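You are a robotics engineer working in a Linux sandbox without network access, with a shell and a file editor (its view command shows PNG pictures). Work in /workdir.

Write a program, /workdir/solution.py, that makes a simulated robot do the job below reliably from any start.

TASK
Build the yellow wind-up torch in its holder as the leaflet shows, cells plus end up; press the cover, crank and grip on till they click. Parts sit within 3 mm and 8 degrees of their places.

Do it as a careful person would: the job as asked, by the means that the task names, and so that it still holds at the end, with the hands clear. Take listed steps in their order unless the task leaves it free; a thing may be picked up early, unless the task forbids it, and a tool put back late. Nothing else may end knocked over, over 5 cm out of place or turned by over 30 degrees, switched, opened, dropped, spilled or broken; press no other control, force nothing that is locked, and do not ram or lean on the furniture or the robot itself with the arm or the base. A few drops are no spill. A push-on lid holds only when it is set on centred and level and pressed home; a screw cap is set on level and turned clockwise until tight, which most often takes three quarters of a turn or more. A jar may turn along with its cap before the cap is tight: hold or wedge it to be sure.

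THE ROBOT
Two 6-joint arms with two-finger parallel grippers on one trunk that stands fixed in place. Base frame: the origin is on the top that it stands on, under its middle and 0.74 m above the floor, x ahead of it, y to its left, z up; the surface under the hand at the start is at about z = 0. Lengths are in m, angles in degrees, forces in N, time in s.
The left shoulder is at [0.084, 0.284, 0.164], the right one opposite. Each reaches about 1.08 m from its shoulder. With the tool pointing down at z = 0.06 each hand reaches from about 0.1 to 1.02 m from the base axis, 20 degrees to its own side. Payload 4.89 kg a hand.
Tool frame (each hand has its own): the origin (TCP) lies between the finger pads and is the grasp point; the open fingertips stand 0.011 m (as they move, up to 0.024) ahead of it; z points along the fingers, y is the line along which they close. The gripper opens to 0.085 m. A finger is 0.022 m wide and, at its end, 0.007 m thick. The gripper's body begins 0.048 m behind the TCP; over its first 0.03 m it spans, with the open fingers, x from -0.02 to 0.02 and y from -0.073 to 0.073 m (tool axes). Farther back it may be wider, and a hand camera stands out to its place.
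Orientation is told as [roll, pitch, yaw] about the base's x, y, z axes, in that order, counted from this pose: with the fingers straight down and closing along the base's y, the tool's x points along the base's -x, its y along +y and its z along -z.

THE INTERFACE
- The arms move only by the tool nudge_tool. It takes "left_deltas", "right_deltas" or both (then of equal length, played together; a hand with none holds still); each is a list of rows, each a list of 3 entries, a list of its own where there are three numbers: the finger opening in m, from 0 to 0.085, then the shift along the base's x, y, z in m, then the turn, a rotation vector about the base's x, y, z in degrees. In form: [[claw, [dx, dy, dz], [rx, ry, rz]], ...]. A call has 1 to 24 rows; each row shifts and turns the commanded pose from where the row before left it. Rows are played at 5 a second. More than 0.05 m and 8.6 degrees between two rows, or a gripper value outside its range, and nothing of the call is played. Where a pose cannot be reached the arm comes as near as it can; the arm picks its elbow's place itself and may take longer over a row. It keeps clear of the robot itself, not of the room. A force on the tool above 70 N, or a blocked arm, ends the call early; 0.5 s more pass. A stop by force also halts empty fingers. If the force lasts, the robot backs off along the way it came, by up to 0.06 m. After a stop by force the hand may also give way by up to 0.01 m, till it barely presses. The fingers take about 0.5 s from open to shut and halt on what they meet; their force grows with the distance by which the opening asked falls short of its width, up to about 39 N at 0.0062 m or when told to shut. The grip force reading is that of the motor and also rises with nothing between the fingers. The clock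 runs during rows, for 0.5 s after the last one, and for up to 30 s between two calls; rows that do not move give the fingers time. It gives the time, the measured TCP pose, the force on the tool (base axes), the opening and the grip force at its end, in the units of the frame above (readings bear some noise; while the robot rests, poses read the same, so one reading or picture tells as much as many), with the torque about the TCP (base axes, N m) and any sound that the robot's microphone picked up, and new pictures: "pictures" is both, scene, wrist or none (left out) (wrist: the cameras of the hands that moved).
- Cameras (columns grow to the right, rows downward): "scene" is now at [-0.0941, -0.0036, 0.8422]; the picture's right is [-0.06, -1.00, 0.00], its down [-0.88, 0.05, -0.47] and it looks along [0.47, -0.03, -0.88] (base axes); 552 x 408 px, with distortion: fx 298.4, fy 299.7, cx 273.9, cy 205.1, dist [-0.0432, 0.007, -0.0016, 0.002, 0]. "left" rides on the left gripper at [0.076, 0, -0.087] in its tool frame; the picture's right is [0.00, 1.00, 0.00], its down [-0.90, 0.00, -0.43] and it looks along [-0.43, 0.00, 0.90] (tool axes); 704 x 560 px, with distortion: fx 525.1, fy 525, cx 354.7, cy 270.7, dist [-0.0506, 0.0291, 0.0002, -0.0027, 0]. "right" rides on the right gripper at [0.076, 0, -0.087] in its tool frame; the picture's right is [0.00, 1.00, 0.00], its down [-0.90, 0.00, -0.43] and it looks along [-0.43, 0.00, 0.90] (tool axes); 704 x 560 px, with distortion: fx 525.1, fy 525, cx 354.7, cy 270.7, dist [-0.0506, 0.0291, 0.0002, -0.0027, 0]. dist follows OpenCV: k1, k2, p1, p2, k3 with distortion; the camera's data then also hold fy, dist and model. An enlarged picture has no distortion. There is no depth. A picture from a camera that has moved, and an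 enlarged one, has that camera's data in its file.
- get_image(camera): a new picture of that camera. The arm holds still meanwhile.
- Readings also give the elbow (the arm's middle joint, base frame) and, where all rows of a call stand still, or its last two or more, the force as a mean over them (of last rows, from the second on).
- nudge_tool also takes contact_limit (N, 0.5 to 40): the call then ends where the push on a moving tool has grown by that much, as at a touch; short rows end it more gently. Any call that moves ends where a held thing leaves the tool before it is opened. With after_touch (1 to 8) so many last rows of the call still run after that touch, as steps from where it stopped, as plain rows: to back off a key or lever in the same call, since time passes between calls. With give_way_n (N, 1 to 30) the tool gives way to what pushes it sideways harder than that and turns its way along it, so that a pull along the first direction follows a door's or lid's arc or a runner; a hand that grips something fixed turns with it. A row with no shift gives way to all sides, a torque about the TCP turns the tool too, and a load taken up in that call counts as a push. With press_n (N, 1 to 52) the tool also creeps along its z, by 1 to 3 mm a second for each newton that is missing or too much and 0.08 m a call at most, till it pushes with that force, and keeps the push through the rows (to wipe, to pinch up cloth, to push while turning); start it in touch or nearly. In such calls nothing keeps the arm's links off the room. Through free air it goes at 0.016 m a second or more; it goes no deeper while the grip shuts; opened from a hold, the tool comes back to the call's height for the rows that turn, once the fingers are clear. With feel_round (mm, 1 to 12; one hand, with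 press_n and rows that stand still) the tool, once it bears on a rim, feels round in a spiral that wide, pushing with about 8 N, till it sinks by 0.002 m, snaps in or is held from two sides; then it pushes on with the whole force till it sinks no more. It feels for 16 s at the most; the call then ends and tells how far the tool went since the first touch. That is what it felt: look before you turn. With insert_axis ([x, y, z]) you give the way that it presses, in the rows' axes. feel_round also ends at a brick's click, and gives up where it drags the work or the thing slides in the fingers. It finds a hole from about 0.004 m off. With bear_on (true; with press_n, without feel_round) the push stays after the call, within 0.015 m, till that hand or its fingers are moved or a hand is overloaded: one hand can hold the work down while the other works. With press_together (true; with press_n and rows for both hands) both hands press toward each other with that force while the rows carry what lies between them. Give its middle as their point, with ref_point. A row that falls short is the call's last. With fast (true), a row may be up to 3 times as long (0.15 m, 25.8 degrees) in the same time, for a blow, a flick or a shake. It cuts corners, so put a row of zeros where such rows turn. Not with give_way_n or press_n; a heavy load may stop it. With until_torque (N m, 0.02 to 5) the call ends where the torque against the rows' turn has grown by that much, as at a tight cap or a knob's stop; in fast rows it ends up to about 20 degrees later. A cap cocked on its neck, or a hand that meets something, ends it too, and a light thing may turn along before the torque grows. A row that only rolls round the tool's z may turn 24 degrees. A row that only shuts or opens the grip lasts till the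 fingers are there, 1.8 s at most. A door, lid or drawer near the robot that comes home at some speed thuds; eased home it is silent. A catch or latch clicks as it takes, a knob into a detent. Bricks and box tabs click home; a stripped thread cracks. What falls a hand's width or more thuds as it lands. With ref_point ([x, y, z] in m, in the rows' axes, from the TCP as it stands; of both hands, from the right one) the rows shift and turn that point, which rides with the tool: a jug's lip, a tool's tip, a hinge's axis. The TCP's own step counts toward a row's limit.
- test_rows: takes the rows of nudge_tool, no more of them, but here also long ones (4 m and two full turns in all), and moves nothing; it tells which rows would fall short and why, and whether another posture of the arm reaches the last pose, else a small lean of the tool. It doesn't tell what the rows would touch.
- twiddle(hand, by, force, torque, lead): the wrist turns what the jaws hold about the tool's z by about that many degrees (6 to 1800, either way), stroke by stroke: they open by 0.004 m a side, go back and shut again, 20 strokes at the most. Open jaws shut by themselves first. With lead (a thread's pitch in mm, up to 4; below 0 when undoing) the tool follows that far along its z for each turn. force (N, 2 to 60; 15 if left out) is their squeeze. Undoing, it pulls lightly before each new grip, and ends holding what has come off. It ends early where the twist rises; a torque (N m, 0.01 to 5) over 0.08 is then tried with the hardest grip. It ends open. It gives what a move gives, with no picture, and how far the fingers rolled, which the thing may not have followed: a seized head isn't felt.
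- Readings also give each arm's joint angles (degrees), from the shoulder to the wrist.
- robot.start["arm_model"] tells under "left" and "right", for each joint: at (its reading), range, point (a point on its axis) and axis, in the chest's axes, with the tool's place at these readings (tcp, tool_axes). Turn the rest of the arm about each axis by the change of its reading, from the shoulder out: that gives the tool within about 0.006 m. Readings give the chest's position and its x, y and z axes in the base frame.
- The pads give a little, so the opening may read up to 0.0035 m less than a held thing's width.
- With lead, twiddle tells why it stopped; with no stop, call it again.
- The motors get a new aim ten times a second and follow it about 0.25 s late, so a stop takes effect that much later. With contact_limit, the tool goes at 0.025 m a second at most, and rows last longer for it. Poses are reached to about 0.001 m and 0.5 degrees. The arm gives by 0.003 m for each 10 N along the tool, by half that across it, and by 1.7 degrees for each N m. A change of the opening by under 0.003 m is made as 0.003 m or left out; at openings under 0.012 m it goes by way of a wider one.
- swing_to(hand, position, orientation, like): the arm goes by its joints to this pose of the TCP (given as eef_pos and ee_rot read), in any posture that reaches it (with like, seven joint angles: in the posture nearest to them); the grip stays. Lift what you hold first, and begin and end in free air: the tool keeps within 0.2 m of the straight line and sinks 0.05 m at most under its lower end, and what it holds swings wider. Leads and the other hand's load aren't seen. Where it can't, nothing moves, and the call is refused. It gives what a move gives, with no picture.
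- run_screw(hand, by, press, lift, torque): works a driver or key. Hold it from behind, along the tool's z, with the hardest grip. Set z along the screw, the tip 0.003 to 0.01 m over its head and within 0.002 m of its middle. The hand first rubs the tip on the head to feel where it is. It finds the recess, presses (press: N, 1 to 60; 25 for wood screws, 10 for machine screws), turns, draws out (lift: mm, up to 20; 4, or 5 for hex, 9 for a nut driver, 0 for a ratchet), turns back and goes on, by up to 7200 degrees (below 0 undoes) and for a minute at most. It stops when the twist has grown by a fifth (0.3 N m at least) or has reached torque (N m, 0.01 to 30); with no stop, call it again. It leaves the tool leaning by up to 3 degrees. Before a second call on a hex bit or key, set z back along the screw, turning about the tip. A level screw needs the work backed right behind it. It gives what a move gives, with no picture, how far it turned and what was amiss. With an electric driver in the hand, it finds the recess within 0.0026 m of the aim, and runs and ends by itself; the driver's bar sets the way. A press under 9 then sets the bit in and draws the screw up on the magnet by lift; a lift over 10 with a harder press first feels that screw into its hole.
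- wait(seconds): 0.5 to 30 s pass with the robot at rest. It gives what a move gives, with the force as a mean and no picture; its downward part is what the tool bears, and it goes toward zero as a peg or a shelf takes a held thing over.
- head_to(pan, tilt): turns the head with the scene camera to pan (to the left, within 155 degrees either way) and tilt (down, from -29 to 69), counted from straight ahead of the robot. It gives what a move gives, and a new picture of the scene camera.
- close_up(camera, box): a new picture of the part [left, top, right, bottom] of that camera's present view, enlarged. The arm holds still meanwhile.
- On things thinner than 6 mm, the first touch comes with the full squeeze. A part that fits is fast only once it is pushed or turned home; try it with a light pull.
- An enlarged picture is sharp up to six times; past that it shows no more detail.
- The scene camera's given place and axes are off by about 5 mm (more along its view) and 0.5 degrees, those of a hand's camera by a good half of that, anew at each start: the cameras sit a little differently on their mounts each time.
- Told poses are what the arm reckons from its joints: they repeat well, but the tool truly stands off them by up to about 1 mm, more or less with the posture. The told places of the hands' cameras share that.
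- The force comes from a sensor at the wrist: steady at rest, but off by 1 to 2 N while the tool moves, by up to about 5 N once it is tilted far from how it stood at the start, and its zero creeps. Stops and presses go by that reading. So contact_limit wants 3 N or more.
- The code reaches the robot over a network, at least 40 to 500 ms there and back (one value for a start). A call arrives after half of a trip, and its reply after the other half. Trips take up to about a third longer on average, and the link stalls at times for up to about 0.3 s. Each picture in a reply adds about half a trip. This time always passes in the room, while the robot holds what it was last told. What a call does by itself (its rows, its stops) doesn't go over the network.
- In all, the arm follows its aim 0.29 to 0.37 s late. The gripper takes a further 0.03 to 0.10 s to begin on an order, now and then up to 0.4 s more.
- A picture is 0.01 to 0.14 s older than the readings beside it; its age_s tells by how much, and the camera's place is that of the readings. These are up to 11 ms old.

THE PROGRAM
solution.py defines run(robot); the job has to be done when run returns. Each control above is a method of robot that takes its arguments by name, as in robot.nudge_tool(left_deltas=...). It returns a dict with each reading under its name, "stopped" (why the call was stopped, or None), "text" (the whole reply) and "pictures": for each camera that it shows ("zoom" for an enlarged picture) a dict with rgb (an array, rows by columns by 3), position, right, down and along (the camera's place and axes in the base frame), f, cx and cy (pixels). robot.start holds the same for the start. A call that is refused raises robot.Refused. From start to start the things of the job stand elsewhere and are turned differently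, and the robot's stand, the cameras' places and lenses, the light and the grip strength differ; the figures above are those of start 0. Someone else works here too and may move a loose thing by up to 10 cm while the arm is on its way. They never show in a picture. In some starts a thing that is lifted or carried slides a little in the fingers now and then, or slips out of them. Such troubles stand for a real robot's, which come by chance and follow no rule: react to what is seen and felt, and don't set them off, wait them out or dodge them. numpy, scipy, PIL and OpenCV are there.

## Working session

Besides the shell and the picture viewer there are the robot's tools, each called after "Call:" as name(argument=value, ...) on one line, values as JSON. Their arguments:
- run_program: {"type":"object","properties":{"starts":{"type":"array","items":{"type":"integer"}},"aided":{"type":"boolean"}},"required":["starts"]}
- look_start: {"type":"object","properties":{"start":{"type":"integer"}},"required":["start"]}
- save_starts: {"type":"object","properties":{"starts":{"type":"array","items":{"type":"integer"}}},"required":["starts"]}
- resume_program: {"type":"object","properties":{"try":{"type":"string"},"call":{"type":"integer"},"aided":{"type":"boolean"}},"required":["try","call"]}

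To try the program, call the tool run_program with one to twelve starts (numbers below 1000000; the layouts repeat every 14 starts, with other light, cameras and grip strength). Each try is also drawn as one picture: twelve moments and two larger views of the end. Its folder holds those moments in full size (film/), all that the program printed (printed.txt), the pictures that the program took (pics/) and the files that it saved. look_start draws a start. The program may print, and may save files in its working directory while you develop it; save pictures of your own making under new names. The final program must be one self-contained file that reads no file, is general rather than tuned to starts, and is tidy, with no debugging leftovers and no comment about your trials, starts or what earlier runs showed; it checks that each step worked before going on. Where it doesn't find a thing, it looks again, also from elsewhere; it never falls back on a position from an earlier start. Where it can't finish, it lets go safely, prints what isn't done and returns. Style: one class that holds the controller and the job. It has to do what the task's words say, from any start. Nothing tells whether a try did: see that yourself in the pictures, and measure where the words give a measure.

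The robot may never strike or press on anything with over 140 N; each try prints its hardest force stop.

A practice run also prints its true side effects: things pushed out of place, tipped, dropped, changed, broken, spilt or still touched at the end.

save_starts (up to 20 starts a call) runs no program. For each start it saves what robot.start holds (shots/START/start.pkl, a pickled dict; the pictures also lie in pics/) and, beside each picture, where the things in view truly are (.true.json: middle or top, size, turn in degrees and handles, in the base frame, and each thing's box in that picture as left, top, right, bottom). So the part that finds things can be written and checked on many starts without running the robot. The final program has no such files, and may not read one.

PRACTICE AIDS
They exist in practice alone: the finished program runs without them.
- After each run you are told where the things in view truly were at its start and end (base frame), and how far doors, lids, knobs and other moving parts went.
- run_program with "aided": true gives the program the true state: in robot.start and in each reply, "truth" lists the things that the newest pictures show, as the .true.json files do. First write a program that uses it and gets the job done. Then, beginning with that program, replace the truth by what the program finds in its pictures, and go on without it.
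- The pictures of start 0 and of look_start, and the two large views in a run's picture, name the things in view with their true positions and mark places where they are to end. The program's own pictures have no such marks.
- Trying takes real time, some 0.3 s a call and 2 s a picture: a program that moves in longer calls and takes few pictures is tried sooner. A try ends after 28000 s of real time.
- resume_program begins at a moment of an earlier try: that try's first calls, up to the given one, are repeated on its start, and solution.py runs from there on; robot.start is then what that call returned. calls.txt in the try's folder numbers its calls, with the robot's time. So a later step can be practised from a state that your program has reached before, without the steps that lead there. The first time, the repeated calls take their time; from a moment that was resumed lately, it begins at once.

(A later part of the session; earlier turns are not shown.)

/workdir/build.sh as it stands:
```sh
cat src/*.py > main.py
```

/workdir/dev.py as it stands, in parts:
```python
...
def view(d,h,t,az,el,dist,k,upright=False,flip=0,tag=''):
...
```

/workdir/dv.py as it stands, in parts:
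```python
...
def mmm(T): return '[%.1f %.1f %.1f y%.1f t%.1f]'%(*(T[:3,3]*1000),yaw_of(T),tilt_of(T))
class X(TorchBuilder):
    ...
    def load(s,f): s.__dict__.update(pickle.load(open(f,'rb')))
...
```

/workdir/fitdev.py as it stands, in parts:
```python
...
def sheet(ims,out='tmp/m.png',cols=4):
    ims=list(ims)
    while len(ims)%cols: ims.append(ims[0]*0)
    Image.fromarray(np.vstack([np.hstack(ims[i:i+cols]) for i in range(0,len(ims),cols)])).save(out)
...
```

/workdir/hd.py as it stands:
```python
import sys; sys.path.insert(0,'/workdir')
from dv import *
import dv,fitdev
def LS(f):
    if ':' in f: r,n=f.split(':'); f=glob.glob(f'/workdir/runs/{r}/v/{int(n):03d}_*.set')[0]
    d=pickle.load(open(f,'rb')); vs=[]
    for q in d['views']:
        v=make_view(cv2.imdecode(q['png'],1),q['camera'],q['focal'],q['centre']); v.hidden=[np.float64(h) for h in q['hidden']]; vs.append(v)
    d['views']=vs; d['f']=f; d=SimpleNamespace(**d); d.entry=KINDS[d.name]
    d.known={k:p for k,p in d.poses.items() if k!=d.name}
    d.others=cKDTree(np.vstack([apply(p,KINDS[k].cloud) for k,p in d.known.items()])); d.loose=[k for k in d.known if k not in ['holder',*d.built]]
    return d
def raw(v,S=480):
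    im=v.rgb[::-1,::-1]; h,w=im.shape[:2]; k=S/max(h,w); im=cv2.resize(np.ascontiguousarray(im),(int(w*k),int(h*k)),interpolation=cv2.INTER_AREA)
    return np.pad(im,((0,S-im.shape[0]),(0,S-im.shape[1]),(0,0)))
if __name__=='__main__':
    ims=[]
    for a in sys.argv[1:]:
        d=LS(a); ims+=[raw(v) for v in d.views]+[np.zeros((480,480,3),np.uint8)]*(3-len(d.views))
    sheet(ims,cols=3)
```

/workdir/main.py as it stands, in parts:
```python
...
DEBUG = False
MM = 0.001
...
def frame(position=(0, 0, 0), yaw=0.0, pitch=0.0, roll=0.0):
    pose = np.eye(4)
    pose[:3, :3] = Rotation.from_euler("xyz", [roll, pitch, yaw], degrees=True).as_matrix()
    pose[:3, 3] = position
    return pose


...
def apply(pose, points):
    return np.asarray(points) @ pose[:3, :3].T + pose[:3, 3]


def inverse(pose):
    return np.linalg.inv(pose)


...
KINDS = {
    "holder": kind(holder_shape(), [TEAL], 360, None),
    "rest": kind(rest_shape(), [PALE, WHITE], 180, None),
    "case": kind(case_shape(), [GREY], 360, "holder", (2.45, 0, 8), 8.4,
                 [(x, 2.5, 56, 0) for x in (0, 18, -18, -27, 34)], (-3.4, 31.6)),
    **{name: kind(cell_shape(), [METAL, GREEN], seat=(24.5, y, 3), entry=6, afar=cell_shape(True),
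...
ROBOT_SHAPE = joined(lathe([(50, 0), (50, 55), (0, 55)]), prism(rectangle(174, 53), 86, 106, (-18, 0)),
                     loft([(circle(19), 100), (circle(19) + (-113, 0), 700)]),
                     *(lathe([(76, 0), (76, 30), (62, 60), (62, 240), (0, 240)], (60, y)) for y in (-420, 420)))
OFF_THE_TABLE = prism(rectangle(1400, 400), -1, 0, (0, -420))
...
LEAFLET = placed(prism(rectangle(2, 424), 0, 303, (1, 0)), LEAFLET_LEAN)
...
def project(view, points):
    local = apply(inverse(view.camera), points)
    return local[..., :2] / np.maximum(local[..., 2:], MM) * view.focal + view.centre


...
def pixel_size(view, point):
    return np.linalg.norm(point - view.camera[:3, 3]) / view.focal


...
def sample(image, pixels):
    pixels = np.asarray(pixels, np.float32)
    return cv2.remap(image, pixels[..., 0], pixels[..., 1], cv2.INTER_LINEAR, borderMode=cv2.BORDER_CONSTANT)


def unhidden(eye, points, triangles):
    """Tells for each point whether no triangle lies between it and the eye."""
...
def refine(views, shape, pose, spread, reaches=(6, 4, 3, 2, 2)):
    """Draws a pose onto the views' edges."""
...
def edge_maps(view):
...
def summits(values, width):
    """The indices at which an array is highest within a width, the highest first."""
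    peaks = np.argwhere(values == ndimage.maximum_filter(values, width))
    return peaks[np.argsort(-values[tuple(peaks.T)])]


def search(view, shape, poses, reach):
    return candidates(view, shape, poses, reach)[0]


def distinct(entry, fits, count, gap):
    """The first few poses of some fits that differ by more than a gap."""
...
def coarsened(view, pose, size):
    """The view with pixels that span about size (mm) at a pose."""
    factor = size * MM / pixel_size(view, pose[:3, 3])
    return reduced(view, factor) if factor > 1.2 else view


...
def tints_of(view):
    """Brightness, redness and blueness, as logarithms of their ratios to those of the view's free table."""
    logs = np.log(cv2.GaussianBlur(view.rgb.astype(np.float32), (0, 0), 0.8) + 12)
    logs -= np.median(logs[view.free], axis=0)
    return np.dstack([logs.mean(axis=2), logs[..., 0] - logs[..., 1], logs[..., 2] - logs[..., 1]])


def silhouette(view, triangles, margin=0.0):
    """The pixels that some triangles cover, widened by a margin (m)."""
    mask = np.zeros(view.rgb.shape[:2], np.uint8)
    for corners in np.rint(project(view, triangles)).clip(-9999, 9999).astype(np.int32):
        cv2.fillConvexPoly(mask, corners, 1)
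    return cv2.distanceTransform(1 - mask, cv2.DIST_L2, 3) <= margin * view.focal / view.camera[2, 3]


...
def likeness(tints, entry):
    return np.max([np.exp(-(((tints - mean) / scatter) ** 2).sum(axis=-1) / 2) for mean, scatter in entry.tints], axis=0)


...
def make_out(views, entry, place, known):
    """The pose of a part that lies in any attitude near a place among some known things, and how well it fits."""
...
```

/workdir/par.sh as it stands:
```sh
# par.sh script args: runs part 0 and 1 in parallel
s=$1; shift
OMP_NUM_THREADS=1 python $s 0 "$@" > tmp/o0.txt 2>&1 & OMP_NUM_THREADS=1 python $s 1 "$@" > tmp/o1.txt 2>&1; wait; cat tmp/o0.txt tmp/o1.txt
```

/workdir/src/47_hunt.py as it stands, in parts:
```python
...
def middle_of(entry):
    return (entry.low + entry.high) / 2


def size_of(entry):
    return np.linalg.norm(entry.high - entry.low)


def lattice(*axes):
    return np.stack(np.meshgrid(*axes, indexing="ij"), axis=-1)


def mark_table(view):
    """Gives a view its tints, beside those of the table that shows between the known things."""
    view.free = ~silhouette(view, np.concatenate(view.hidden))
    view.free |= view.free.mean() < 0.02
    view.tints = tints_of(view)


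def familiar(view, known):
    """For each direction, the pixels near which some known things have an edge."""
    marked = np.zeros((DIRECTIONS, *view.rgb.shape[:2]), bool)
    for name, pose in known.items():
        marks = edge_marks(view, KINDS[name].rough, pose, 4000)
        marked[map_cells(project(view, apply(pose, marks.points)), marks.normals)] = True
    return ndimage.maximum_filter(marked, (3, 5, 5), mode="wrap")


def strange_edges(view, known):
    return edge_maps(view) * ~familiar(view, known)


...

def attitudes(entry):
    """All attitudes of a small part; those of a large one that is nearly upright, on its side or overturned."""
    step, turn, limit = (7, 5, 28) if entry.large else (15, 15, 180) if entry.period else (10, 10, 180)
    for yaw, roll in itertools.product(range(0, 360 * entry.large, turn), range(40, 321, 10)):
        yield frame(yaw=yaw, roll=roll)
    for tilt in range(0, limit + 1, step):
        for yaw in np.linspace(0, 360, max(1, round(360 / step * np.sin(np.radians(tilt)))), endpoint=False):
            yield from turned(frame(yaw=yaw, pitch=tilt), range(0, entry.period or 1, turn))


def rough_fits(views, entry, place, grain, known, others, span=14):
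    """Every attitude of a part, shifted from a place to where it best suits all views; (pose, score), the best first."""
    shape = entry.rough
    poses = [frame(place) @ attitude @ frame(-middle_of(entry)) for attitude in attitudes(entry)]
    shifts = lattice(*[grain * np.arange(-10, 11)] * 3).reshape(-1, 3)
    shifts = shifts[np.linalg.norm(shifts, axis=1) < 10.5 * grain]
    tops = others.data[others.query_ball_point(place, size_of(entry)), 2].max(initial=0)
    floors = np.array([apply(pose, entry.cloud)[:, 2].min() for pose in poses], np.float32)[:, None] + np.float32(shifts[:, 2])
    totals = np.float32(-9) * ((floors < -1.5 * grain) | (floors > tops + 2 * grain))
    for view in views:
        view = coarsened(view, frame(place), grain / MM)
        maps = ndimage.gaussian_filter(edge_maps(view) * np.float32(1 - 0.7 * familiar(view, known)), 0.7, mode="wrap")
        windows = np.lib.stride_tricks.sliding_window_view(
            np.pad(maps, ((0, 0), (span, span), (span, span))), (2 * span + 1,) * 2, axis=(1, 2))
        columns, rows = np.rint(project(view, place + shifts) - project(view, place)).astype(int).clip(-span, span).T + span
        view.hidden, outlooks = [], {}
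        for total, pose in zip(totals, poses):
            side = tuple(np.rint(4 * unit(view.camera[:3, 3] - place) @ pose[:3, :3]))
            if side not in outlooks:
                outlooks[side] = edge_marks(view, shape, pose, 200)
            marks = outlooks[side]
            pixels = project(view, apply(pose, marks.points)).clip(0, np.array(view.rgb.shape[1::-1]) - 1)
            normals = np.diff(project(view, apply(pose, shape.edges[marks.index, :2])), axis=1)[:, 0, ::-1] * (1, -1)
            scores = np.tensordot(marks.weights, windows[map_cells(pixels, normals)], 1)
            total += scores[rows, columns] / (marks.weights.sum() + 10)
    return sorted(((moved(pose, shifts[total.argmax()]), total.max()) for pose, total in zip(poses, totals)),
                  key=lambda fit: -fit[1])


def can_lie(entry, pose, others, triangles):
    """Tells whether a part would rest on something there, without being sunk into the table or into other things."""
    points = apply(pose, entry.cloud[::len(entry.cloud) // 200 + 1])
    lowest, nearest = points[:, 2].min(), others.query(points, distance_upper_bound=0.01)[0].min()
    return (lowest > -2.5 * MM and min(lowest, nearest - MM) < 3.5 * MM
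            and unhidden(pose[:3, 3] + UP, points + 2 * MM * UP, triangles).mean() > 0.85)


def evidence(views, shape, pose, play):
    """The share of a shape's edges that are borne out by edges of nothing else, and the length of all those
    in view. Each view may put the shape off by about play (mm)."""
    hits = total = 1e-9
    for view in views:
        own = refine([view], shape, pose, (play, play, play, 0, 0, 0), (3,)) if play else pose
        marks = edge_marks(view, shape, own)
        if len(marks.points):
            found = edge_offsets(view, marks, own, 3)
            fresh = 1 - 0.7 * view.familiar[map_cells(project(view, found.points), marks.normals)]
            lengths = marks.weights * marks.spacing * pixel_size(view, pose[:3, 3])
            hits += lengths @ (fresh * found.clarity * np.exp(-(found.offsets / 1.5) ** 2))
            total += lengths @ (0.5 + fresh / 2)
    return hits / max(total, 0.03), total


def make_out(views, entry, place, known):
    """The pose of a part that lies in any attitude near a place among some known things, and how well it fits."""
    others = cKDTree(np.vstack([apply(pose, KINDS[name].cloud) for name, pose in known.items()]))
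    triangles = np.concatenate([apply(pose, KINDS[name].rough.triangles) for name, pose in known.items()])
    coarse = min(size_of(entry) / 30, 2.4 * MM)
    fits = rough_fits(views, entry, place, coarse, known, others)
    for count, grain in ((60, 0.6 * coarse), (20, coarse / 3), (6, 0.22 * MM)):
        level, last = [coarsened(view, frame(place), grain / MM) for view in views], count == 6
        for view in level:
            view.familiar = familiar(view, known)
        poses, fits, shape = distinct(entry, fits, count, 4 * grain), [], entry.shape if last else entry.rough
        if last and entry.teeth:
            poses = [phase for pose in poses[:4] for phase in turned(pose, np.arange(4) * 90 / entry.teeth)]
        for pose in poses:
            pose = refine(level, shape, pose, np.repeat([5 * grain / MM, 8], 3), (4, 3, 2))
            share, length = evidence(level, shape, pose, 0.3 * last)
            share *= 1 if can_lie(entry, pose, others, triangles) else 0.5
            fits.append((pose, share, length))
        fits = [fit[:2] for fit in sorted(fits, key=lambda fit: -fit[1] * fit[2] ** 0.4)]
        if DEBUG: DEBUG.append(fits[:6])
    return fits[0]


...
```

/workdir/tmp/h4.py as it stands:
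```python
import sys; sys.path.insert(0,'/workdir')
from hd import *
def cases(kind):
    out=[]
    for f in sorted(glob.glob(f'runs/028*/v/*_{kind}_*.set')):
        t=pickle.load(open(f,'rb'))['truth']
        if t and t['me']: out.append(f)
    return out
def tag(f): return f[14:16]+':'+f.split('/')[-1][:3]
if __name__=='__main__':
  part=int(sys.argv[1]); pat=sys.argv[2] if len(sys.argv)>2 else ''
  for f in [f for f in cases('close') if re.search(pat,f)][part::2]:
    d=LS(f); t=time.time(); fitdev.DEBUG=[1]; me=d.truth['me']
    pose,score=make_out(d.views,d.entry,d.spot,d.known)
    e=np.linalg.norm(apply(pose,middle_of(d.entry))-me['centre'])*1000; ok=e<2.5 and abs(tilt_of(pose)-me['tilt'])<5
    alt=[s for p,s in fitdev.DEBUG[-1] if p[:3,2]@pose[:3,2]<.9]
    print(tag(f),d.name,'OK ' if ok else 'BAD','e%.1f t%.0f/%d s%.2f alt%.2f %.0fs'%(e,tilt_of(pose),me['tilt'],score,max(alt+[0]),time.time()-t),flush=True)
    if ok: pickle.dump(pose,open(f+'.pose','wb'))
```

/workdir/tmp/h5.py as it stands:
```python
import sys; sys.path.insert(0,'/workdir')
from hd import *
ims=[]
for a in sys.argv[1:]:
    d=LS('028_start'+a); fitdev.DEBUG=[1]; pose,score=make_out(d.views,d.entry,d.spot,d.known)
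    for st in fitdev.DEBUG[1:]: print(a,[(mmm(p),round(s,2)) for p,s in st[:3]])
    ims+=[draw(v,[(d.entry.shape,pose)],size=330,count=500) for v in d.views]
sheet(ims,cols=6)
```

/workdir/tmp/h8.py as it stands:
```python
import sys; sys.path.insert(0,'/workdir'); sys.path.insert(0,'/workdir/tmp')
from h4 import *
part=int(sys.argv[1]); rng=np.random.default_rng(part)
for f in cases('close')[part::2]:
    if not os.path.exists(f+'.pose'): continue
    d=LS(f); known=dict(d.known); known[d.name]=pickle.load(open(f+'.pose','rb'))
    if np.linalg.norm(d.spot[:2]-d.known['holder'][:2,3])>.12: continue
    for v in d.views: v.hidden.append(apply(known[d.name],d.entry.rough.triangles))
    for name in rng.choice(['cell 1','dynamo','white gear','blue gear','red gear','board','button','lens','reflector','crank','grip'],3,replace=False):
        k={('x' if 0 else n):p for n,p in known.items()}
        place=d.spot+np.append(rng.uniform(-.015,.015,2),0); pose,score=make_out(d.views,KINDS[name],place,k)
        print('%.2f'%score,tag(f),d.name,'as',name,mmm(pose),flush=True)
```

View /workdir/tmp/m.png

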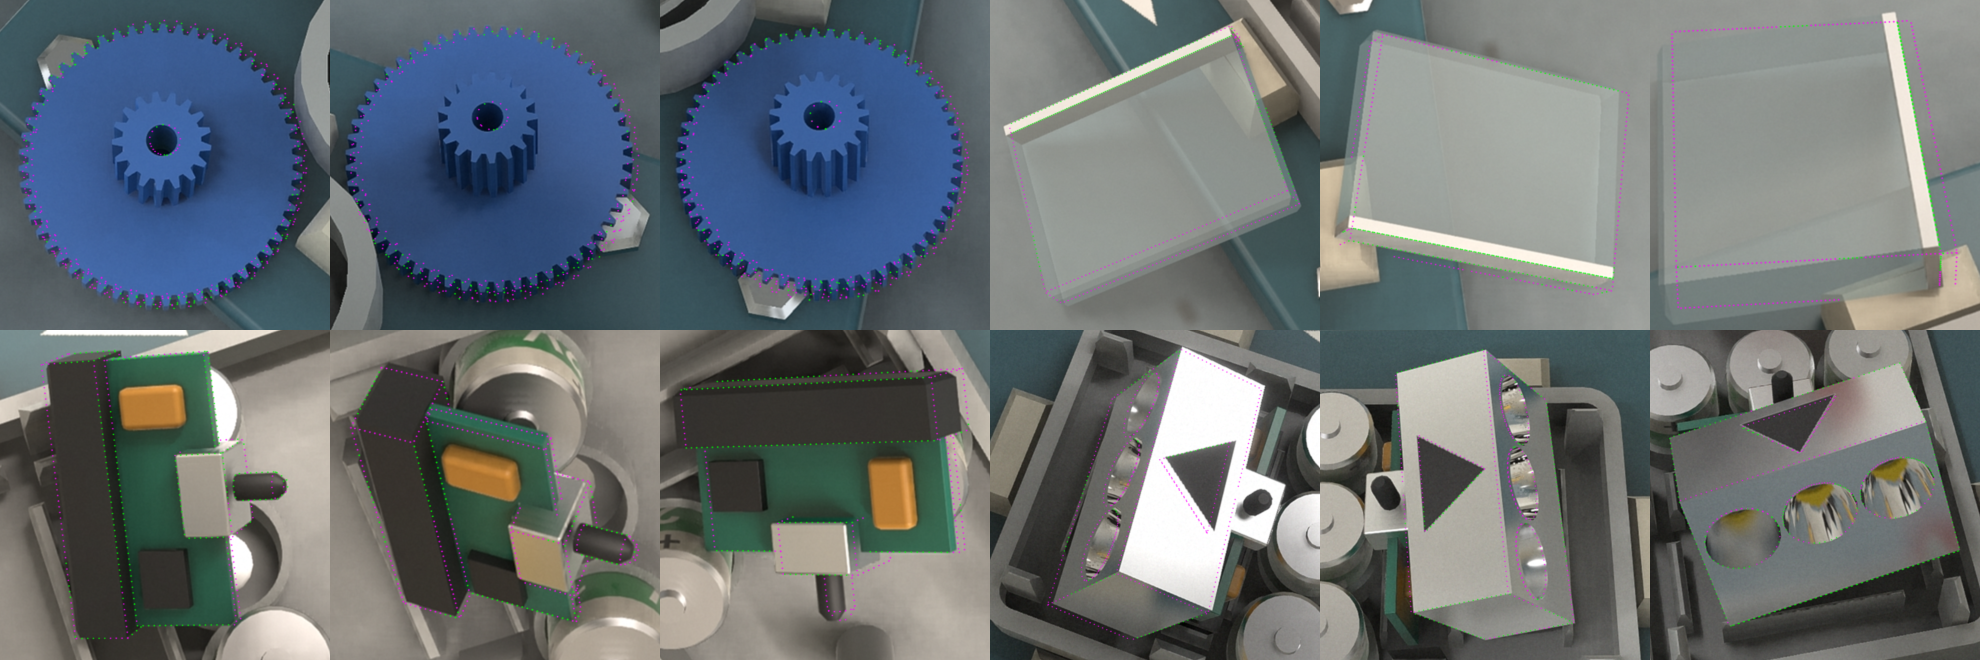

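```bash
cd /workdir && python - <<'E'
def sub(f,a,b):
    s=open(f).read(); assert s.count(a)==1,(f,a,s.count(a)); open(f,'w').write(s.replace(a,b))
f='src/47_hunt.py'
sub(f,'''        own = refine([view], shape, pose, (play, play, play, 0, 0, 0), (3,)) if play else pose
''','''        own = refine([view], shape, search(view, shape, [pose], play)[0], (0.3,) * 6, (3,)) if play else pose
''')
sub(f,"by about play (mm).","by play (m).")
sub(f,"pose, 0.3 * last)","pose, 1.2 * MM * last)")
E
sh build.sh; sh par.sh tmp/h4.py | awk '{print}' | sort -t's' -k1,1 | awk '{for(i=1;i<=NF;i++) if($i ~ /^s0/) print $i,$0}' | sort | head -14; grep -c OK tmp/o0.txt tmp/o1.txt; grep BAD tmp/o?.txt; sh par.sh tmp/h8.py | sort -r | head -6
```

```text
s0.42 56:030 blue gear OK  e1.1 t2/0 s0.42 alt0.28 6s
s0.53 66:088 red gear OK  e0.5 t25/26 s0.53 alt0.00 8s
s0.55 60:037 dynamo OK  e0.7 t131/130 s0.55 alt0.36 6s
s0.56 63:037 board OK  e1.4 t68/67 s0.56 alt0.00 8s
s0.57 64:081 reflector OK  e0.6 t27/26 s0.57 alt0.45 11s
s0.59 63:041 lens BAD e2.3 t91/85 s0.59 alt0.39 6s
s0.61 60:041 cell 3 OK  e0.9 t1/0 s0.61 alt0.00 5s
s0.62 65:088 crank OK  e0.6 t90/90 s0.62 alt0.00 9s
s0.64 58:034 dynamo OK  e0.5 t0/0 s0.64 alt0.00 7s
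s0.67 58:042 white gear OK  e1.0 t15/15 s0.67 alt0.56 6s
s0.67 60:033 cell 2 OK  e0.2 t89/90 s0.67 alt0.54 4s
s0.68 62:063 board OK  e0.7 t103/103 s0.68 alt0.23 7s
s0.68 63:049 dynamo OK  e0.6 t0/0 s0.68 alt0.00 6s
s0.69 56:016 cell 1 OK  e0.2 t90/90 s0.69 alt0.54 6s
tmp/o0.txt:23
tmp/o1.txt:22
tmp/o1.txt:63:041 lens BAD e2.3 t91/85 s0.59 alt0.39 6s
tmp/o2.txt:56:021 button BAD e2.2 t180/0 s0.88 alt0.85 2s
tmp/o2.txt:62:063 board BAD e6.2 t90/103 s0.24 alt0.13 4s
0.31 56:034 red gear as red gear [169.2 97.3 5.7 y91.3 t19.0]
0.21 66:088 red gear as red gear [159.5 6.1 37.0 y-85.6 t24.7]
0.21 63:049 dynamo as button [195.7 -38.4 20.0 y-179.9 t126.6]
0.20 58:042 white gear as grip [155.6 63.0 29.5 y105.8 t111.7]
0.19 66:096 button as lens [114.4 -87.8 6.9 y179.7 t22.3]
0.19 66:088 red gear as board [130.5 6.3 58.8 y-180.0 t165.9]
```

```bash
cd /workdir && ls runs/027*/v/*.set | sed 's/runs.027_start//; s/\/v\//:/; s/.set//' | tr '\n' ','; cat > tmp/h9.py <<'E'
import sys; sys.path.insert(0,'/workdir')
from hd import *
part=int(sys.argv[1])
for f in sorted(glob.glob(sys.argv[2]))[part::2]:
    d=LS(f); t=time.time()
    if len(d.views)<2: continue
    pose,score=make_out(d.views,d.entry,d.spot,d.known)
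    print(f[5:16],f.split('/')[-1],'%.2f'%score,mmm(pose),(d.spot*1000).round(),'%.0fs'%(time.time()-t),flush=True)
E
sh par.sh tmp/h9.py 'runs/027*/v/*close*.set' | sort
```

```text
< truncated: earlier output is in /tmp/bash_jobs.1000/5644f79b3484/stdout >
ase,48:059_wide_case,48:060_close_case,48:062_close_case,48:064_close_case,48:066_wide_case,48:067_wide_case,48:068_close_case,48:069_close_case,48:071_wide_case,48:072_close_case,48:074_wide_case,48:075_close_case,48:077_close_case,48:079_wide_case,48:080_close_case,48:082_close_case,48:084_wide_case,48:085_close_case,48:087_wide_case,48:088_close_case,48:090_close_case,48:092_wide_case,48:093_close_case,48:095_close_case,49:031_wide_cell2,50:016_wide_case,50:017_close_case,50:025_wide_case,50:026_close_case,50:028_wide_case,50:029_close_case,50:031_wide_case,50:032_close_case,50:034_wide_case,50:035_close_case,50:037_wide_case,50:038_close_case,50:040_close_case,50:042_close_case,50:044_wide_case,50:045_close_case,50:047_close_case,50:049_close_case,50:051_wide_case,50:052_close_case,50:054_close_case,50:056_wide_case,50:057_close_case,50:059_wide_case,50:060_close_case,50:062_wide_case,50:063_close_case,50:065_close_case,50:067_wide_case,50:068_close_case,50:070_close_case,50:072_wide_case,50:073_wide_case,50:074_close_case,50:075_close_case,50:077_wide_case,50:078_close_case,50:080_wide_case,50:081_close_case,50:083_wide_case,50:084_close_case,50:086_wide_case,50:087_close_case,50:089_close_case,50:091_wide_case,50:092_close_case,50:094_wide_case,50:095_close_case,50:097_close_case,51:010_wide_case,51:011_close_case,51:014_wide_case,51:015_wide_case,51:016_close_case,51:018_wide_case,51:019_close_case,51:021_close_case,51:028_wide_case,51:029_close_case,51:031_close_case,51:033_wide_case,51:034_close_case,51:036_wide_case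,51:037_close_case,51:039_wide_case,51:040_close_case,51:042_wide_case,51:043_close_case,51:045_close_case,51:047_wide_case,51:048_close_case,51:050_close_case,51:052_wide_case,51:053_close_case,51:055_close_case,51:057_wide_case,51:058_close_case,51:060_close_case,51:062_wide_case,51:063_close_case,51:065_close_case,51:067_close_case,51:069_wide_case,51:070_wide_case,51:071_wide_case,51:072_close_case,51:074_wide_case,51:075_close_case,51:077_wide_case,51:078_close_case,51:079_wide_case,51:080_close_case,51:082_wide_case,51:083_close_case,51:084_close_case,51:086_wide_case,51:087_close_case,51:089_close_case,52:010_wide_case,52:011_close_case,52:014_wide_case,52:015_close_case,52:017_wide_case,52:018_close_case,52:025_wide_case,52:026_close_case,52:028_wide_case,52:029_close_case,52:031_wide_case,52:032_close_case,52:034_close_case,52:036_wide_case,52:037_close_case,52:039_wide_case,52:040_close_case,52:042_close_case,52:044_close_case,52:046_wide_case,52:047_close_case,52:049_close_case,52:051_wide_case,52:052_close_case,52:054_wide_case,52:055_close_case,52:057_close_case,52:059_close_case,52:061_wide_case,52:062_close_case,52:064_close_case,52:066_close_case,52:068_wide_case,52:069_wide_case,52:070_close_case,52:071_close_case,52:073_wide_case,52:074_close_case,52:076_wide_case,52:077_close_case,52:079_close_case,52:081_wide_case,52:082_close_case,52:084_close_case,52:086_wide_case,52:087_close_case,52:089_wide_case,52:090_close_case,52:092_close_case,52:094_wide_case,52:095_close_case,52:097_close_case,52:099_close_case,53:008_wide_case,53:009_close_case,53:011_wide_case,53:012_wide_case,53:013_close_case,53:015_close_case,53:022_wide_case,53:023_close_case,53:025_wide_case,53:026_close_case,53:028_close_case,53:030_close_case,53:032_wide_case,53:033_close_case,53:035_wide_case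,53:036_close_case,53:038_wide_case,53:039_close_case,53:041_close_case,53:043_close_case,53:045_wide_case,53:046_close_case,53:048_wide_case,53:049_close_case,53:051_wide_case,53:052_close_case,53:054_wide_case,53:055_close_case,53:057_close_case,53:059_close_case,53:061_wide_case,53:062_wide_case,53:063_close_case,53:065_close_case,53:066_wide_case,53:067_close_case,53:069_wide_case,53:070_close_case,53:072_wide_case,53:073_close_case,53:075_close_case,53:077_wide_case,53:078_close_case,53:080_close_case,53:082_wide_case,53:083_close_case,53:085_close_case,53:087_close_case,53:089_wide_case,53:090_close_case,53:092_close_case,
Still running in the background as job /tmp/bash_jobs.1000/5644f79b3484 (pid 9400).
```

```bash
cd /workdir && kill -- -$(cat /tmp/bash_jobs.1000/5644f79b3484/pid); sleep 1; cat tmp/o0.txt tmp/o1.txt | sort | cut -c1-110 | awk '{k=$1; n[k]++; if(n[k]<=7) print}' | head -50
```

```text
027_start42 011_close_case.set 0.31 [215.7 62.0 9.5 y-84.4 t21.1] [226.  39.  16.] 16s
027_start42 015_close_case.set 0.36 [215.1 67.6 9.2 y-84.5 t21.2] [223.  50.   7.] 16s
027_start42 019_close_case.set 0.32 [-36.9 -2.7 24.1 y-179.9 t69.3] [-44.  -3.  10.] 9s
027_start42 027_close_case.set 0.12 [-38.3 -17.0 63.3 y179.8 t112.1] [-38. -51.  55.] 13s
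027_start42 030_close_case.set 0.20 [216.9 61.8 1.5 y-84.4 t3.3] [223.  39.  28.] 16s
027_start42 033_close_case.set 0.27 [215.4 64.6 9.7 y-84.4 t21.6] [223.  45.  10.] 16s
027_start42 036_close_case.set 0.09 [6.7 335.2 26.0 y116.0 t77.4] [  4. 336.  43.] 15s
027_start43 010_close_case.set 0.30 [237.7 303.6 -1.1 y-82.3 t1.0] [237. 280.   4.] 13s
027_start43 014_close_case.set 0.63 [238.3 305.0 -0.9 y-86.5 t1.6] [242. 282.   4.] 13s
027_start43 017_close_case.set 0.30 [-29.4 -12.0 33.8 y-1.5 t112.7] [-44.   0.  13.] 9s
027_start43 019_close_case.set 0.09 [126.9 -32.1 30.9 y90.2 t115.0] [127. -24.   4.] 13s
027_start43 027_close_case.set 0.06 [-40.0 -11.1 51.4 y178.9 t83.4] [-41. -48.  55.] 12s
027_start43 030_close_case.set 0.10 [332.4 -58.0 43.5 y-90.1 t99.5] [301. -45.  55.] 13s
027_start43 033_close_case.set 0.10 [318.3 111.7 42.5 y90.1 t120.8] [292. 114.  55.] 14s
027_start44 017_close_cell1.set 0.14 [124.9 -27.7 6.0 y87.7 t89.3] [128. -20.   4.] 5s
027_start44 019_close_cell1.set 0.10 [129.4 36.3 13.9 y31.4 t40.7] [137.  40.  19.] 5s
027_start44 021_close_cell1.set 0.10 [166.6 -91.7 15.7 y104.2 t59.3] [164. -86.  16.] 5s
027_start44 023_close_cell1.set 0.13 [209.4 33.7 21.3 y-14.9 t100.6] [194.  34.  16.] 5s
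027_start47 009_close_case.set 0.34 [260.4 195.7 3.2 y-99.0 t7.6] [260. 175.   4.] 16s
027_start47 012_close_case.set 0.34 [-47.4 -1.8 27.5 y-179.5 t70.5] [-53.   0.  16.] 9s
027_start47 020_close_case.set 0.07 [-33.8 -13.1 62.5 y1.4 t91.1] [-41. -48.  55.] 14s
027_start47 023_close_case.set 0.11 [332.7 -59.8 43.6 y-87.5 t121.3] [301. -54.  55.] 14s
027_start47 025_close_case.set 0.11 [206.6 35.8 37.5 y90.1 t115.8] [181.  48.  46.] 15s
027_start47 027_close_case.set 0.10 [204.3 -85.3 28.3 y89.8 t126.0] [193. -90.   4.] 14s
027_start47 030_close_case.set 0.23 [263.4 191.6 3.8 y-99.0 t3.3] [277. 174.   4.] 15s
```

```bash
cd /workdir && sed -i "s/d=LS('028_start'+a)/d=LS(a if '_' in a else '028_start'+a)/" tmp/h5.py && python tmp/h5.py 027_start42:15 027_start43:10 027_start47:9 027_start47:12 | sed 's/np.float64//g'
```

```text
027_start42:15 [('[215.1 67.7 9.5 y-84.8 t21.9]', (0.34)), ('[217.6 72.6 25.0 y-84.9 t157.6]', (0.39)), ('[214.6 69.8 5.1 y-81.2 t13.8]', (0.32))]
027_start42:15 [('[215.1 67.7 9.3 y-84.6 t21.6]', (0.35)), ('[217.8 72.7 24.8 y-84.6 t158.4]', (0.41)), ('[214.8 70.1 5.2 y-81.5 t14.0]', (0.31))]
027_start42:15 [('[215.1 67.6 9.2 y-84.5 t21.2]', (0.36)), ('[217.7 72.7 24.9 y-84.6 t159.8]', (0.36)), ('[215.6 73.0 4.0 y-80.2 t6.8]', (0.25))]
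027_start43:10 [('[238.9 300.3 3.0 y-86.3 t7.1]', (0.41)), ('[237.5 303.0 -1.5 y-81.4 t0.5]', (0.41)), ('[239.2 300.8 1.8 y-85.0 t7.9]', (0.4))]
027_start43:10 [('[237.7 303.5 -1.1 y-82.1 t1.1]', (0.39)), ('[239.1 300.7 2.5 y-86.5 t6.1]', (0.39)), ('[238.9 300.7 2.0 y-82.1 t7.0]', (0.35))]
027_start43:10 [('[237.7 303.6 -1.1 y-82.3 t1.0]', (0.3)), ('[239.2 300.8 2.6 y-86.6 t5.8]', (0.28)), ('[239.0 300.8 2.0 y-81.9 t7.3]', (0.22))]
027_start47:9 [('[260.0 194.9 2.7 y-99.5 t7.5]', (0.42)), ('[259.9 195.0 1.6 y-99.5 t6.4]', (0.41)), ('[259.8 194.6 2.4 y-95.8 t6.7]', (0.39))]
027_start47:9 [('[260.4 195.5 3.0 y-99.1 t7.8]', (0.4)), ('[259.8 195.0 2.2 y-95.8 t5.7]', (0.36)), ('[260.3 195.4 2.5 y-95.4 t5.8]', (0.36))]
027_start47:9 [('[260.4 195.7 3.2 y-99.0 t7.6]', (0.34)), ('[259.4 194.6 4.2 y-99.5 t5.1]', (0.27)), ('[259.8 195.1 2.2 y-95.8 t5.7]', (0.26))]
027_start47:12 [('[-47.8 -1.9 27.6 y-179.7 t71.4]', (0.4)), ('[-31.7 -12.1 29.1 y-0.1 t111.9]', (0.39)), ('[-31.9 -10.6 28.9 y-175.3 t110.5]', (0.34))]
027_start47:12 [('[-31.9 -12.4 29.4 y0.3 t112.7]', (0.41)), ('[-47.4 -1.8 27.5 y-179.4 t70.9]', (0.37)), ('[-31.9 -10.7 28.9 y-175.7 t110.5]', (0.3))]
027_start47:12 [('[-47.4 -1.8 27.5 y-179.5 t70.5]', (0.34)), ('[-31.9 -12.5 29.5 y0.5 t112.9]', (0.34)), ('[-38.9 0.3 25.6 y-179.7 t76.8]', (0.24))]
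```

View /workdir/tmp/m.png

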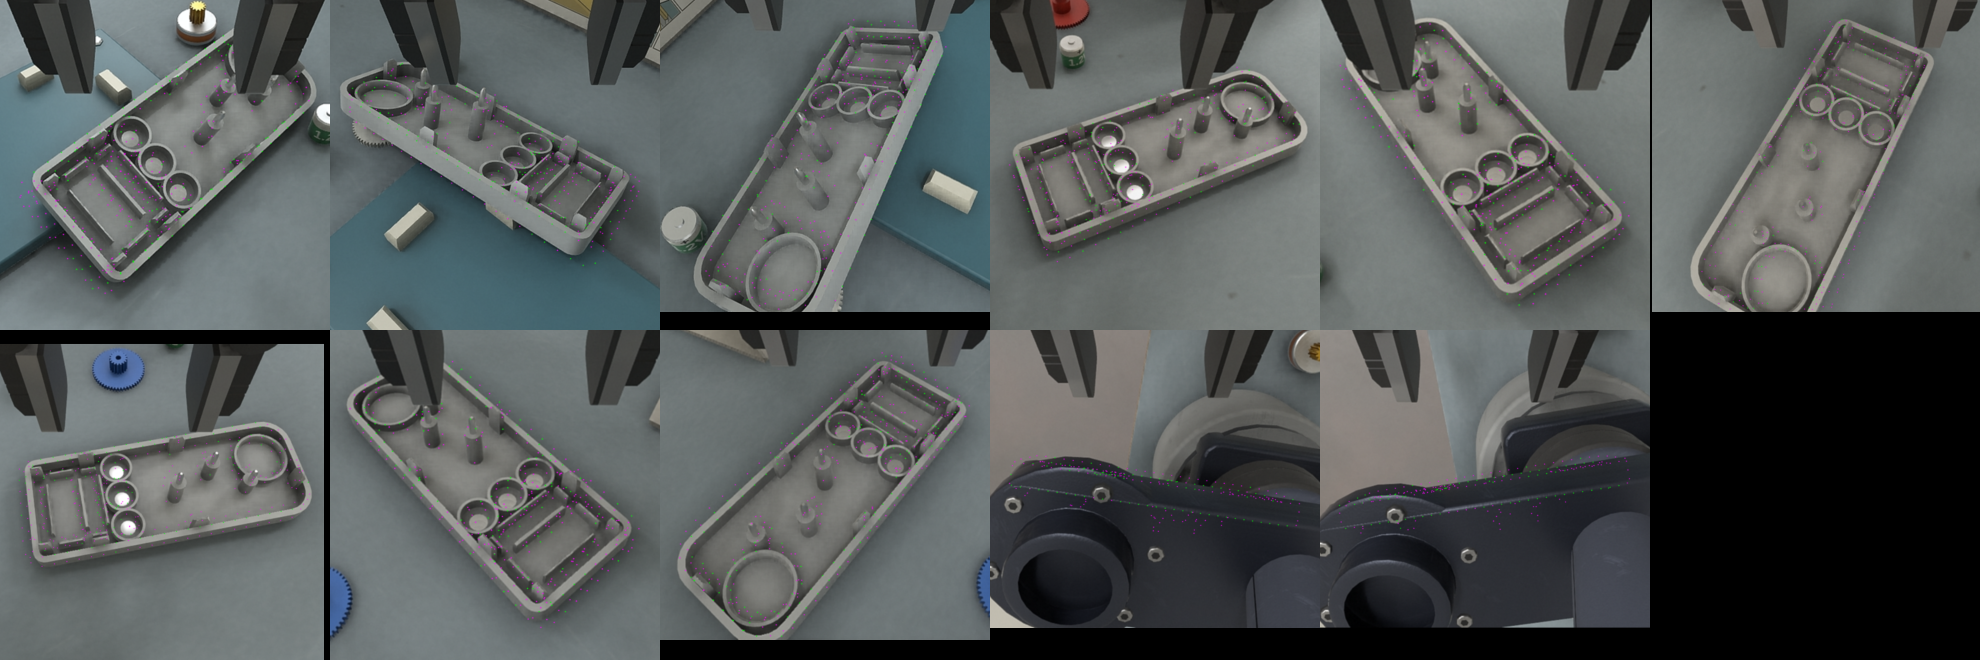

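```bash
cd /workdir && python - <<'E'
def sub(f,a,b):
    s=open(f).read(); assert s.count(a)==1,(f,a,s.count(a)); open(f,'w').write(s.replace(a,b))
f='src/47_hunt.py'
sub(f,'''def rough_fits(views, entry, place, grain, known, others, span=14):
    """Every attitude of a part, shifted from a place to where it best suits all views; (pose, score), the best first."""
    shape = entry.rough
    poses = [frame(place) @ attitude @ frame(-middle_of(entry)) for attitude in attitudes(entry)]
''','''def rough_fits(views, entry, poses, grain, known, others, span=14):
    """Some poses of a part, each shifted to where it best suits all views; (pose, score), the best first."""
    shape, place = entry.rough, apply(poses[0], middle_of(entry))
''')
sub(f,'''    fits = rough_fits(views, entry, place, coarse, known, others)
    for count, grain in ((60, 0.6 * coarse), (20, coarse / 3), (6, 0.22 * MM)):
''','''    centred = frame(-middle_of(entry))
    fits = rough_fits(views, entry, [frame(place) @ attitude @ centred for attitude in attitudes(entry)], coarse, known, others)
    for count, grain in ((60, 0.6 * coarse), (20, coarse / 3), (6, 0.22 * MM)):
        if count == 20:
            angles = np.arange(-2, 3) * np.degrees(1.5 * coarse / size_of(entry))
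            sways = [inverse(centred) @ frame((0, 0, 0), *turn) @ centred
                     for turn in itertools.product(angles if entry.period else [0], 2 * angles[1:-1] if entry.large else angles, 2 * angles)]
            poses = [pose @ sway for pose in distinct(entry, fits, 5, 3 * coarse) for sway in sways]
            fits = fits[:8] + rough_fits(views, entry, poses, 0.4 * coarse, known, others)
''')
sub(f,'''def evidence(views, shape, pose, play):
    """The share of a shape's edges that are borne out by edges of nothing else, and the length of all those
    in view. Each view may put the shape off by play (m)."""''','''def evidence(views, shape, pose, play):
    """The length of a shape's edges that are borne out by edges of nothing else, and of all those in view.
    Each view may put the shape off by play (m)."""''')
sub(f,"    return hits / max(total, 0.03), total","    return hits, total")
sub(f,'''            share, length = evidence(level, shape, pose, 1.2 * MM * last)
            share *= 1 if can_lie(entry, pose, others, triangles) else 0.5
''','''            hits, length = evidence(level, shape, pose, 1.2 * MM * last)
            share = hits / max(length, 6 * size_of(entry)) * (1 if can_lie(entry, pose, others, triangles) else 0.5)
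''')
E
sh build.sh; sh par.sh tmp/h9.py 'runs/027*/v/0[01]*close_case*.set' | sort | cut -c1-120
```

```text
027_start42 011_close_case.set 0.73 [214.5 73.1 9.4 y-84.5 t21.2] [226.  39.  16.] 16s
027_start42 015_close_case.set 0.73 [214.5 73.8 9.6 y-84.4 t20.9] [223.  50.   7.] 16s
027_start42 019_close_case.set 0.35 [-31.0 -0.6 27.9 y178.9 t68.9] [-44.  -3.  10.] 10s
027_start43 010_close_case.set 0.72 [238.1 305.2 0.3 y-86.5 t0.1] [237. 280.   4.] 15s
027_start43 014_close_case.set 0.74 [237.9 305.1 0.1 y-86.5 t0.2] [242. 282.   4.] 15s
027_start43 017_close_case.set 0.33 [-19.6 -13.1 33.4 y1.0 t114.4] [-44.   0.  13.] 10s
027_start43 019_close_case.set 0.09 [126.9 -32.1 30.9 y90.2 t115.0] [127. -24.   4.] 14s
027_start47 009_close_case.set 0.73 [260.0 198.9 -0.0 y-98.8 t0.1] [260. 175.   4.] 16s
027_start47 012_close_case.set 0.42 [-24.4 -14.0 32.1 y1.4 t118.2] [-53.   0.  16.] 10s
027_start48 011_close_case.set 0.71 [214.8 78.9 9.0 y-83.3 t20.3] [222.  55.  13.] 20s
027_start48 015_close_case.set 0.71 [214.7 79.0 9.3 y-83.3 t20.4] [223.  55.   7.] 19s
027_start48 018_close_case.set 0.39 [-34.7 -15.2 28.4 y-179.7 t115.3] [-56.   3.  25.] 10s
027_start50 017_close_case.set 0.69 [292.1 237.6 -0.3 y-0.1 t0.0] [316. 238.   4.] 16s
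027_start51 011_close_case.set 0.69 [182.6 19.5 14.1 y-88.0 t5.2] [183. -12.  19.] 17s
027_start51 016_close_case.set 0.34 [184.5 20.6 30.4 y-87.9 t175.2] [187. -11.   7.] 16s
027_start51 019_close_case.set 0.21 [158.6 44.5 38.2 y-88.0 t104.2] [160.  69.  43.] 16s
027_start52 011_close_case.set 0.70 [262.8 67.7 0.1 y-67.3 t0.1] [273.  47.   4.] 15s
027_start52 015_close_case.set 0.70 [262.9 67.5 0.2 y-67.4 t0.1] [273.  43.   7.] 16s
027_start52 018_close_case.set 0.37 [-36.8 3.0 28.4 y179.2 t71.6] [-47.   0.  28.] 10s
027_start53 009_close_case.set 0.72 [277.5 244.6 0.1 y-75.7 t0.1] [287. 222.   7.] 15s
027_start53 013_close_case.set 0.37 [-26.4 -13.8 31.9 y1.4 t116.2] [-44.  -3.  10.] 10s
027_start53 015_close_case.set 0.07 [98.9 -35.9 29.1 y120.6 t130.5] [127. -27.   4.] 14s
```

```bash
cd /workdir && python - <<'E'
def sub(f,a,b):
    s=open(f).read(); assert s.count(a)==1,(f,a,s.count(a)); open(f,'w').write(s.replace(a,b))
f='src/47_hunt.py'
s=open(f).read()
a=s.index('def mark_table'); b=s.index('def familiar')
s=s[:a]+'''def open_table(view, triangles):
    """The pixels whose line of sight meets none of some triangles before it comes to the table."""
    rows, columns = view.rgb.shape[:2]
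    pixels = lattice(np.linspace(0, rows, rows // 6), np.linspace(0, columns, columns // 6))[..., ::-1]
    rays = np.dstack([(pixels - view.centre) / view.focal, np.ones(pixels.shape[:2])]) @ view.camera[:3, :3].T
    points = view.camera[:3, 3] + rays * (view.camera[2, 3] + 2 * MM) / np.maximum(-rays[..., 2:], 0.1)
    seen = unhidden(view.camera[:3, 3], points.reshape(-1, 3), triangles).reshape(pixels.shape[:2])
    return cv2.resize(cv2.erode(np.uint8(seen), np.ones((3, 3))), (columns, rows)) > 0


'''+s[b:]
a=s.index('def strange_edges'); b=s.index('def attitudes')
s=s[:a]+'''def strangeness(view, entry, known, loose, familiar_too=False):
    """How much each pixel looks like an edge of a part and not of anything known, and which pixels tell."""
    clear = open_table(view, view.hidden[0]) & (view.rgb.max(axis=2) > 0)
    view.free = open_table(view, np.concatenate(view.hidden))
    view.free |= view.free.mean() < 0.02
    cue = (edge_maps(view) * ~(familiar(view, known) | familiar_too)).max(axis=0)
    cue = cv2.dilate(cue, np.ones((3, 3))) ** 3 * (COLOUR0 + (1 - COLOUR0) * likeness(tints_of(view), entry) ** COLOURP)
    for name in loose:
        cue *= 1 - 0.9 * silhouette(view, apply(known[name], KINDS[name].rough.triangles), 2 * MM)
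    return np.float32(cue * clear), np.float32(clear)


COLOUR0, COLOURP = 0.2, 0.4


def likely_places(views, entry, low, high, known, loose, familiar_too=False):
    """The places between two corners of the table at which all views show something strange; the likeliest first."""
    size, step = size_of(entry), 0.003
    places = lattice(np.arange(low[0], high[0], step), np.arange(low[1], high[1], step), np.arange(0.004, 0.056, step))
    tops = np.zeros(places.shape[:2])
    for name, pose in known.items():
        points = apply(pose, KINDS[name].cloud)
        cells = np.rint((points[:, :2] - low[:2]) / step).astype(int)
        inside = ((cells >= 0) & (cells < tops.shape)).all(axis=1)
        np.maximum.at(tops, tuple(cells[inside].T), points[inside, 2])
    tops = ndimage.maximum_filter(tops, int(size / 2 / step) | 1)
    total = weight = 0
    for view in views:
        middle = frame(places.mean(axis=(0, 1, 2)))
        view = coarsened(view, middle, 0.55)
        pixels = project(view, places).reshape(len(places), -1, 2)
        cue, clear = (sample(cv2.GaussianBlur(image, (0, 0), size / 5 / pixel_size(view, middle[:3, 3])), pixels)
                      for image in strangeness(view, entry, known, loose, familiar_too))
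        total, weight = total + clear * np.log(cue / (clear + 0.01) + 0.004), weight + clear
    cues = np.exp((total - 3) / (weight + 0.6)).reshape(places.shape[:3])
    cues *= places[..., 2] < tops[..., None] + min(size / 2.5, 0.02)
    peaks = [tuple(peak) for peak in summits(cues, int(size / step) | 1)[:6]]
    if DEBUG: DEBUG.append([(places[peak], cues[peak]) for peak in peaks])
    return [places[peak] for peak in peaks[:4] if cues[peak] > max(0.01, cues[peaks[0]] / 4)]


'''+s[b:]
open(f,'w').write(s)
E
cat > tmp/h1.py <<'E'
import sys; sys.path.insert(0,'/workdir'); sys.path.insert(0,'/workdir/tmp')
from h4 import *
part=int(sys.argv[1]); kind=sys.argv[2]; fitdev.COLOUR0,fitdev.COLOURP=float(sys.argv[3]),float(sys.argv[4])
for f in cases(kind)[part::2]:
    d=LS(f); t=time.time(); fitdev.DEBUG=[1]; st=pickle.load(open(glob.glob(f.split('/v/')[0]+'/state_*.pkl')[0],'rb')); H=d.known['holder']
    fixed=np.concatenate([ROBOT_SHAPE.triangles,apply(H@st['leaflet'],LEAFLET.triangles),apply(H,OFF_THE_TABLE.triangles)])
    for v in d.views: v.hidden[0]=np.concatenate([v.hidden[0],fixed])
    R=.13 if kind=='wide' else .05
    likely_places(d.views,d.entry,d.spot-R,d.spot+R,d.known,d.loose); c=np.array(d.truth['me']['centre'])
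    P=[(p,s) for p,s in fitdev.DEBUG[-1] if all(np.linalg.norm(p[:2]-g[:2])>.025 for g in d.truth['gone'] if np.linalg.norm(g-c)>.001) or np.linalg.norm(p-c)<.012]
    e=[np.linalg.norm(p-c) for p,s in P]; k=[i for i,x in enumerate(e) if x<max(.012,size_of(d.entry)*.3)]
    print(k[0] if k else 9,tag(f),d.name,'dist %.0f'%(1000*np.linalg.norm((c-d.spot)[:2])),'e%.0f'%(1000*min(e+[9])),np.round([s for p,s in P],3)[:4],'%.1fs'%(time.time()-t),flush=True)
E
sh build.sh; sh par.sh tmp/h1.py wide .2 .4 | sort
```

```text
0 56:020 button dist 36 e3 [0.19  0.099 0.086 0.063] 0.7s
0 56:029 blue gear dist 39 e6 [0.135 0.091 0.056 0.045] 1.1s
0 56:033 red gear dist 64 e7 [0.132 0.082 0.015 0.015] 1.0s
0 57:096 cover dist 30 e43 [0.07] 1.4s
0 58:037 red gear dist 39 e10 [0.12  0.017 0.013 0.012] 1.0s
0 58:041 white gear dist 20 e6 [0.162 0.151 0.078 0.014] 1.0s
0 58:058 cover dist 44 e47 [0.061] 0.9s
0 60:048 white gear dist 70 e9 [0.128 0.016 0.011] 0.7s
0 60:052 crank dist 26 e5 [0.162 0.052 0.02  0.019] 0.6s
0 61:055 blue gear dist 35 e3 [0.15  0.076 0.051 0.014] 1.0s
0 63:044 grip dist 25 e3 [0.193 0.053 0.042 0.039] 0.6s
0 63:052 white gear dist 30 e3 [0.166 0.113 0.113 0.02 ] 0.8s
0 64:068 button dist 57 e3 [0.152 0.105 0.105 0.099] 1.2s
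0 65:079 grip dist 37 e4 [0.147 0.044 0.034 0.034] 0.6s
0 65:091 cover dist 54 e38 [0.061] 1.4s
0 66:087 red gear dist 36 e7 [0.124 0.014 0.01  0.007] 1.3s
0 66:095 button dist 51 e2 [0.225 0.096 0.093 0.091] 0.7s
0 66:103 grip dist 34 e4 [0.181 0.039 0.03  0.024] 0.5s
0 67:087 cover dist 14 e46 [0.075] 0.7s
1 58:054 grip dist 133 e10 [0.062 0.05  0.024 0.023] 0.6s
1 60:040 cell 3 dist 36 e8 [0.232 0.194 0.181 0.157] 0.9s
1 60:044 reflector dist 53 e7 [0.211 0.155 0.105 0.032] 0.9s
1 65:083 reflector dist 43 e5 [0.175 0.148 0.03  0.021] 1.1s
1 66:091 reflector dist 26 e10 [0.178 0.163 0.045 0.028] 0.9s
2 58:050 reflector dist 120 e10 [0.196 0.188 0.151 0.028] 1.0s
2 60:036 dynamo dist 107 e11 [0.155 0.152 0.028 0.016] 0.9s
2 63:048 dynamo dist 33 e3 [0.158 0.155 0.154 0.128] 0.9s
2 66:099 lens dist 37 e7 [0.165 0.153 0.098 0.024] 0.8s
3 56:015 cell 1 dist 59 e6 [0.205 0.202 0.193 0.177] 1.0s
3 60:032 cell 2 dist 97 e4 [0.24  0.18  0.171 0.147] 0.9s
3 61:059 board dist 48 e4 [0.166 0.165 0.163 0.152] 1.2s
3 61:063 reflector dist 94 e4 [0.196 0.185 0.169 0.144] 1.2s
3 62:066 reflector dist 76 e13 [0.202 0.187 0.122 0.09 ] 1.3s
3 65:075 lens dist 66 e12 [0.139 0.134 0.103 0.063] 1.3s
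4 64:072 crank dist 120 e11 [0.141 0.134 0.106 0.096] 1.4s
4 65:087 crank dist 88 e6 [0.13  0.123 0.107 0.095] 1.3s
5 63:027 cell 3 dist 117 e6 [0.234 0.193 0.185 0.182] 1.1s
9 56:037 cover dist 38 e48 [0.062] 0.8s
9 58:033 dynamo dist 27 e26 [0.19  0.162 0.068 0.028] 1.0s
9 62:062 board dist 32 e38 [0.183 0.177 0.175 0.172] 1.5s
9 63:036 board dist 13 e34 [0.2   0.196 0.193 0.179] 1.2s
9 63:040 lens dist 51 e26 [0.175 0.168 0.162 0.148] 1.1s
9 64:076 lens dist 64 e18 [0.095 0.093 0.036 0.029] 0.8s
9 64:080 reflector dist 5 e32 [0.198 0.169 0.099 0.098] 1.1s
9 66:107 cover dist 57 e49 [0.052] 1.1s
9 67:083 reflector dist 162 e29 [0.189 0.177 0.175 0.127] 1.3s
```

```bash
cd /workdir && cat > tmp/h2.py <<'E'
import sys; sys.path.insert(0,'/workdir')
from hd import *
ims=[]
for a in sys.argv[1:]:
    d=LS(a if '_' in a else '028_start'+a); f=d.f; st=pickle.load(open(glob.glob(f.split('/v/')[0]+'/state_*.pkl')[0],'rb')); H=d.known['holder']
    fixed=np.concatenate([ROBOT_SHAPE.triangles,apply(H@st['leaflet'],LEAFLET.triangles),apply(H,OFF_THE_TABLE.triangles)])
    for v in d.views: v.hidden[0]=np.concatenate([v.hidden[0],fixed])
    fitdev.DEBUG=[1]; likely_places(d.views,d.entry,d.spot-.13,d.spot+.13,d.known,d.loose)
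    for v in d.views:
        v=coarsened(v,frame(d.spot),.55); cue,clear=strangeness(v,d.entry,d.known,d.loose)
        im=(v.rgb*(.5+.5*clear[...,None])).astype(float); im[...,0]+=255*cue; im[...,2]+=255*cue; im=im.clip(0,255).astype(np.uint8)
        for i,(p,s) in enumerate(fitdev.DEBUG[-1][:5]): cv2.putText(im,str(i),tuple(int(x) for x in project(v,p)),0,.6,(0,255,0),2)
        ims.append(cv2.resize(im,(500,398)))
sheet(ims,cols=3)
E
python tmp/h2.py 63:36 58:33 63:27
```

```text
(no output)
```

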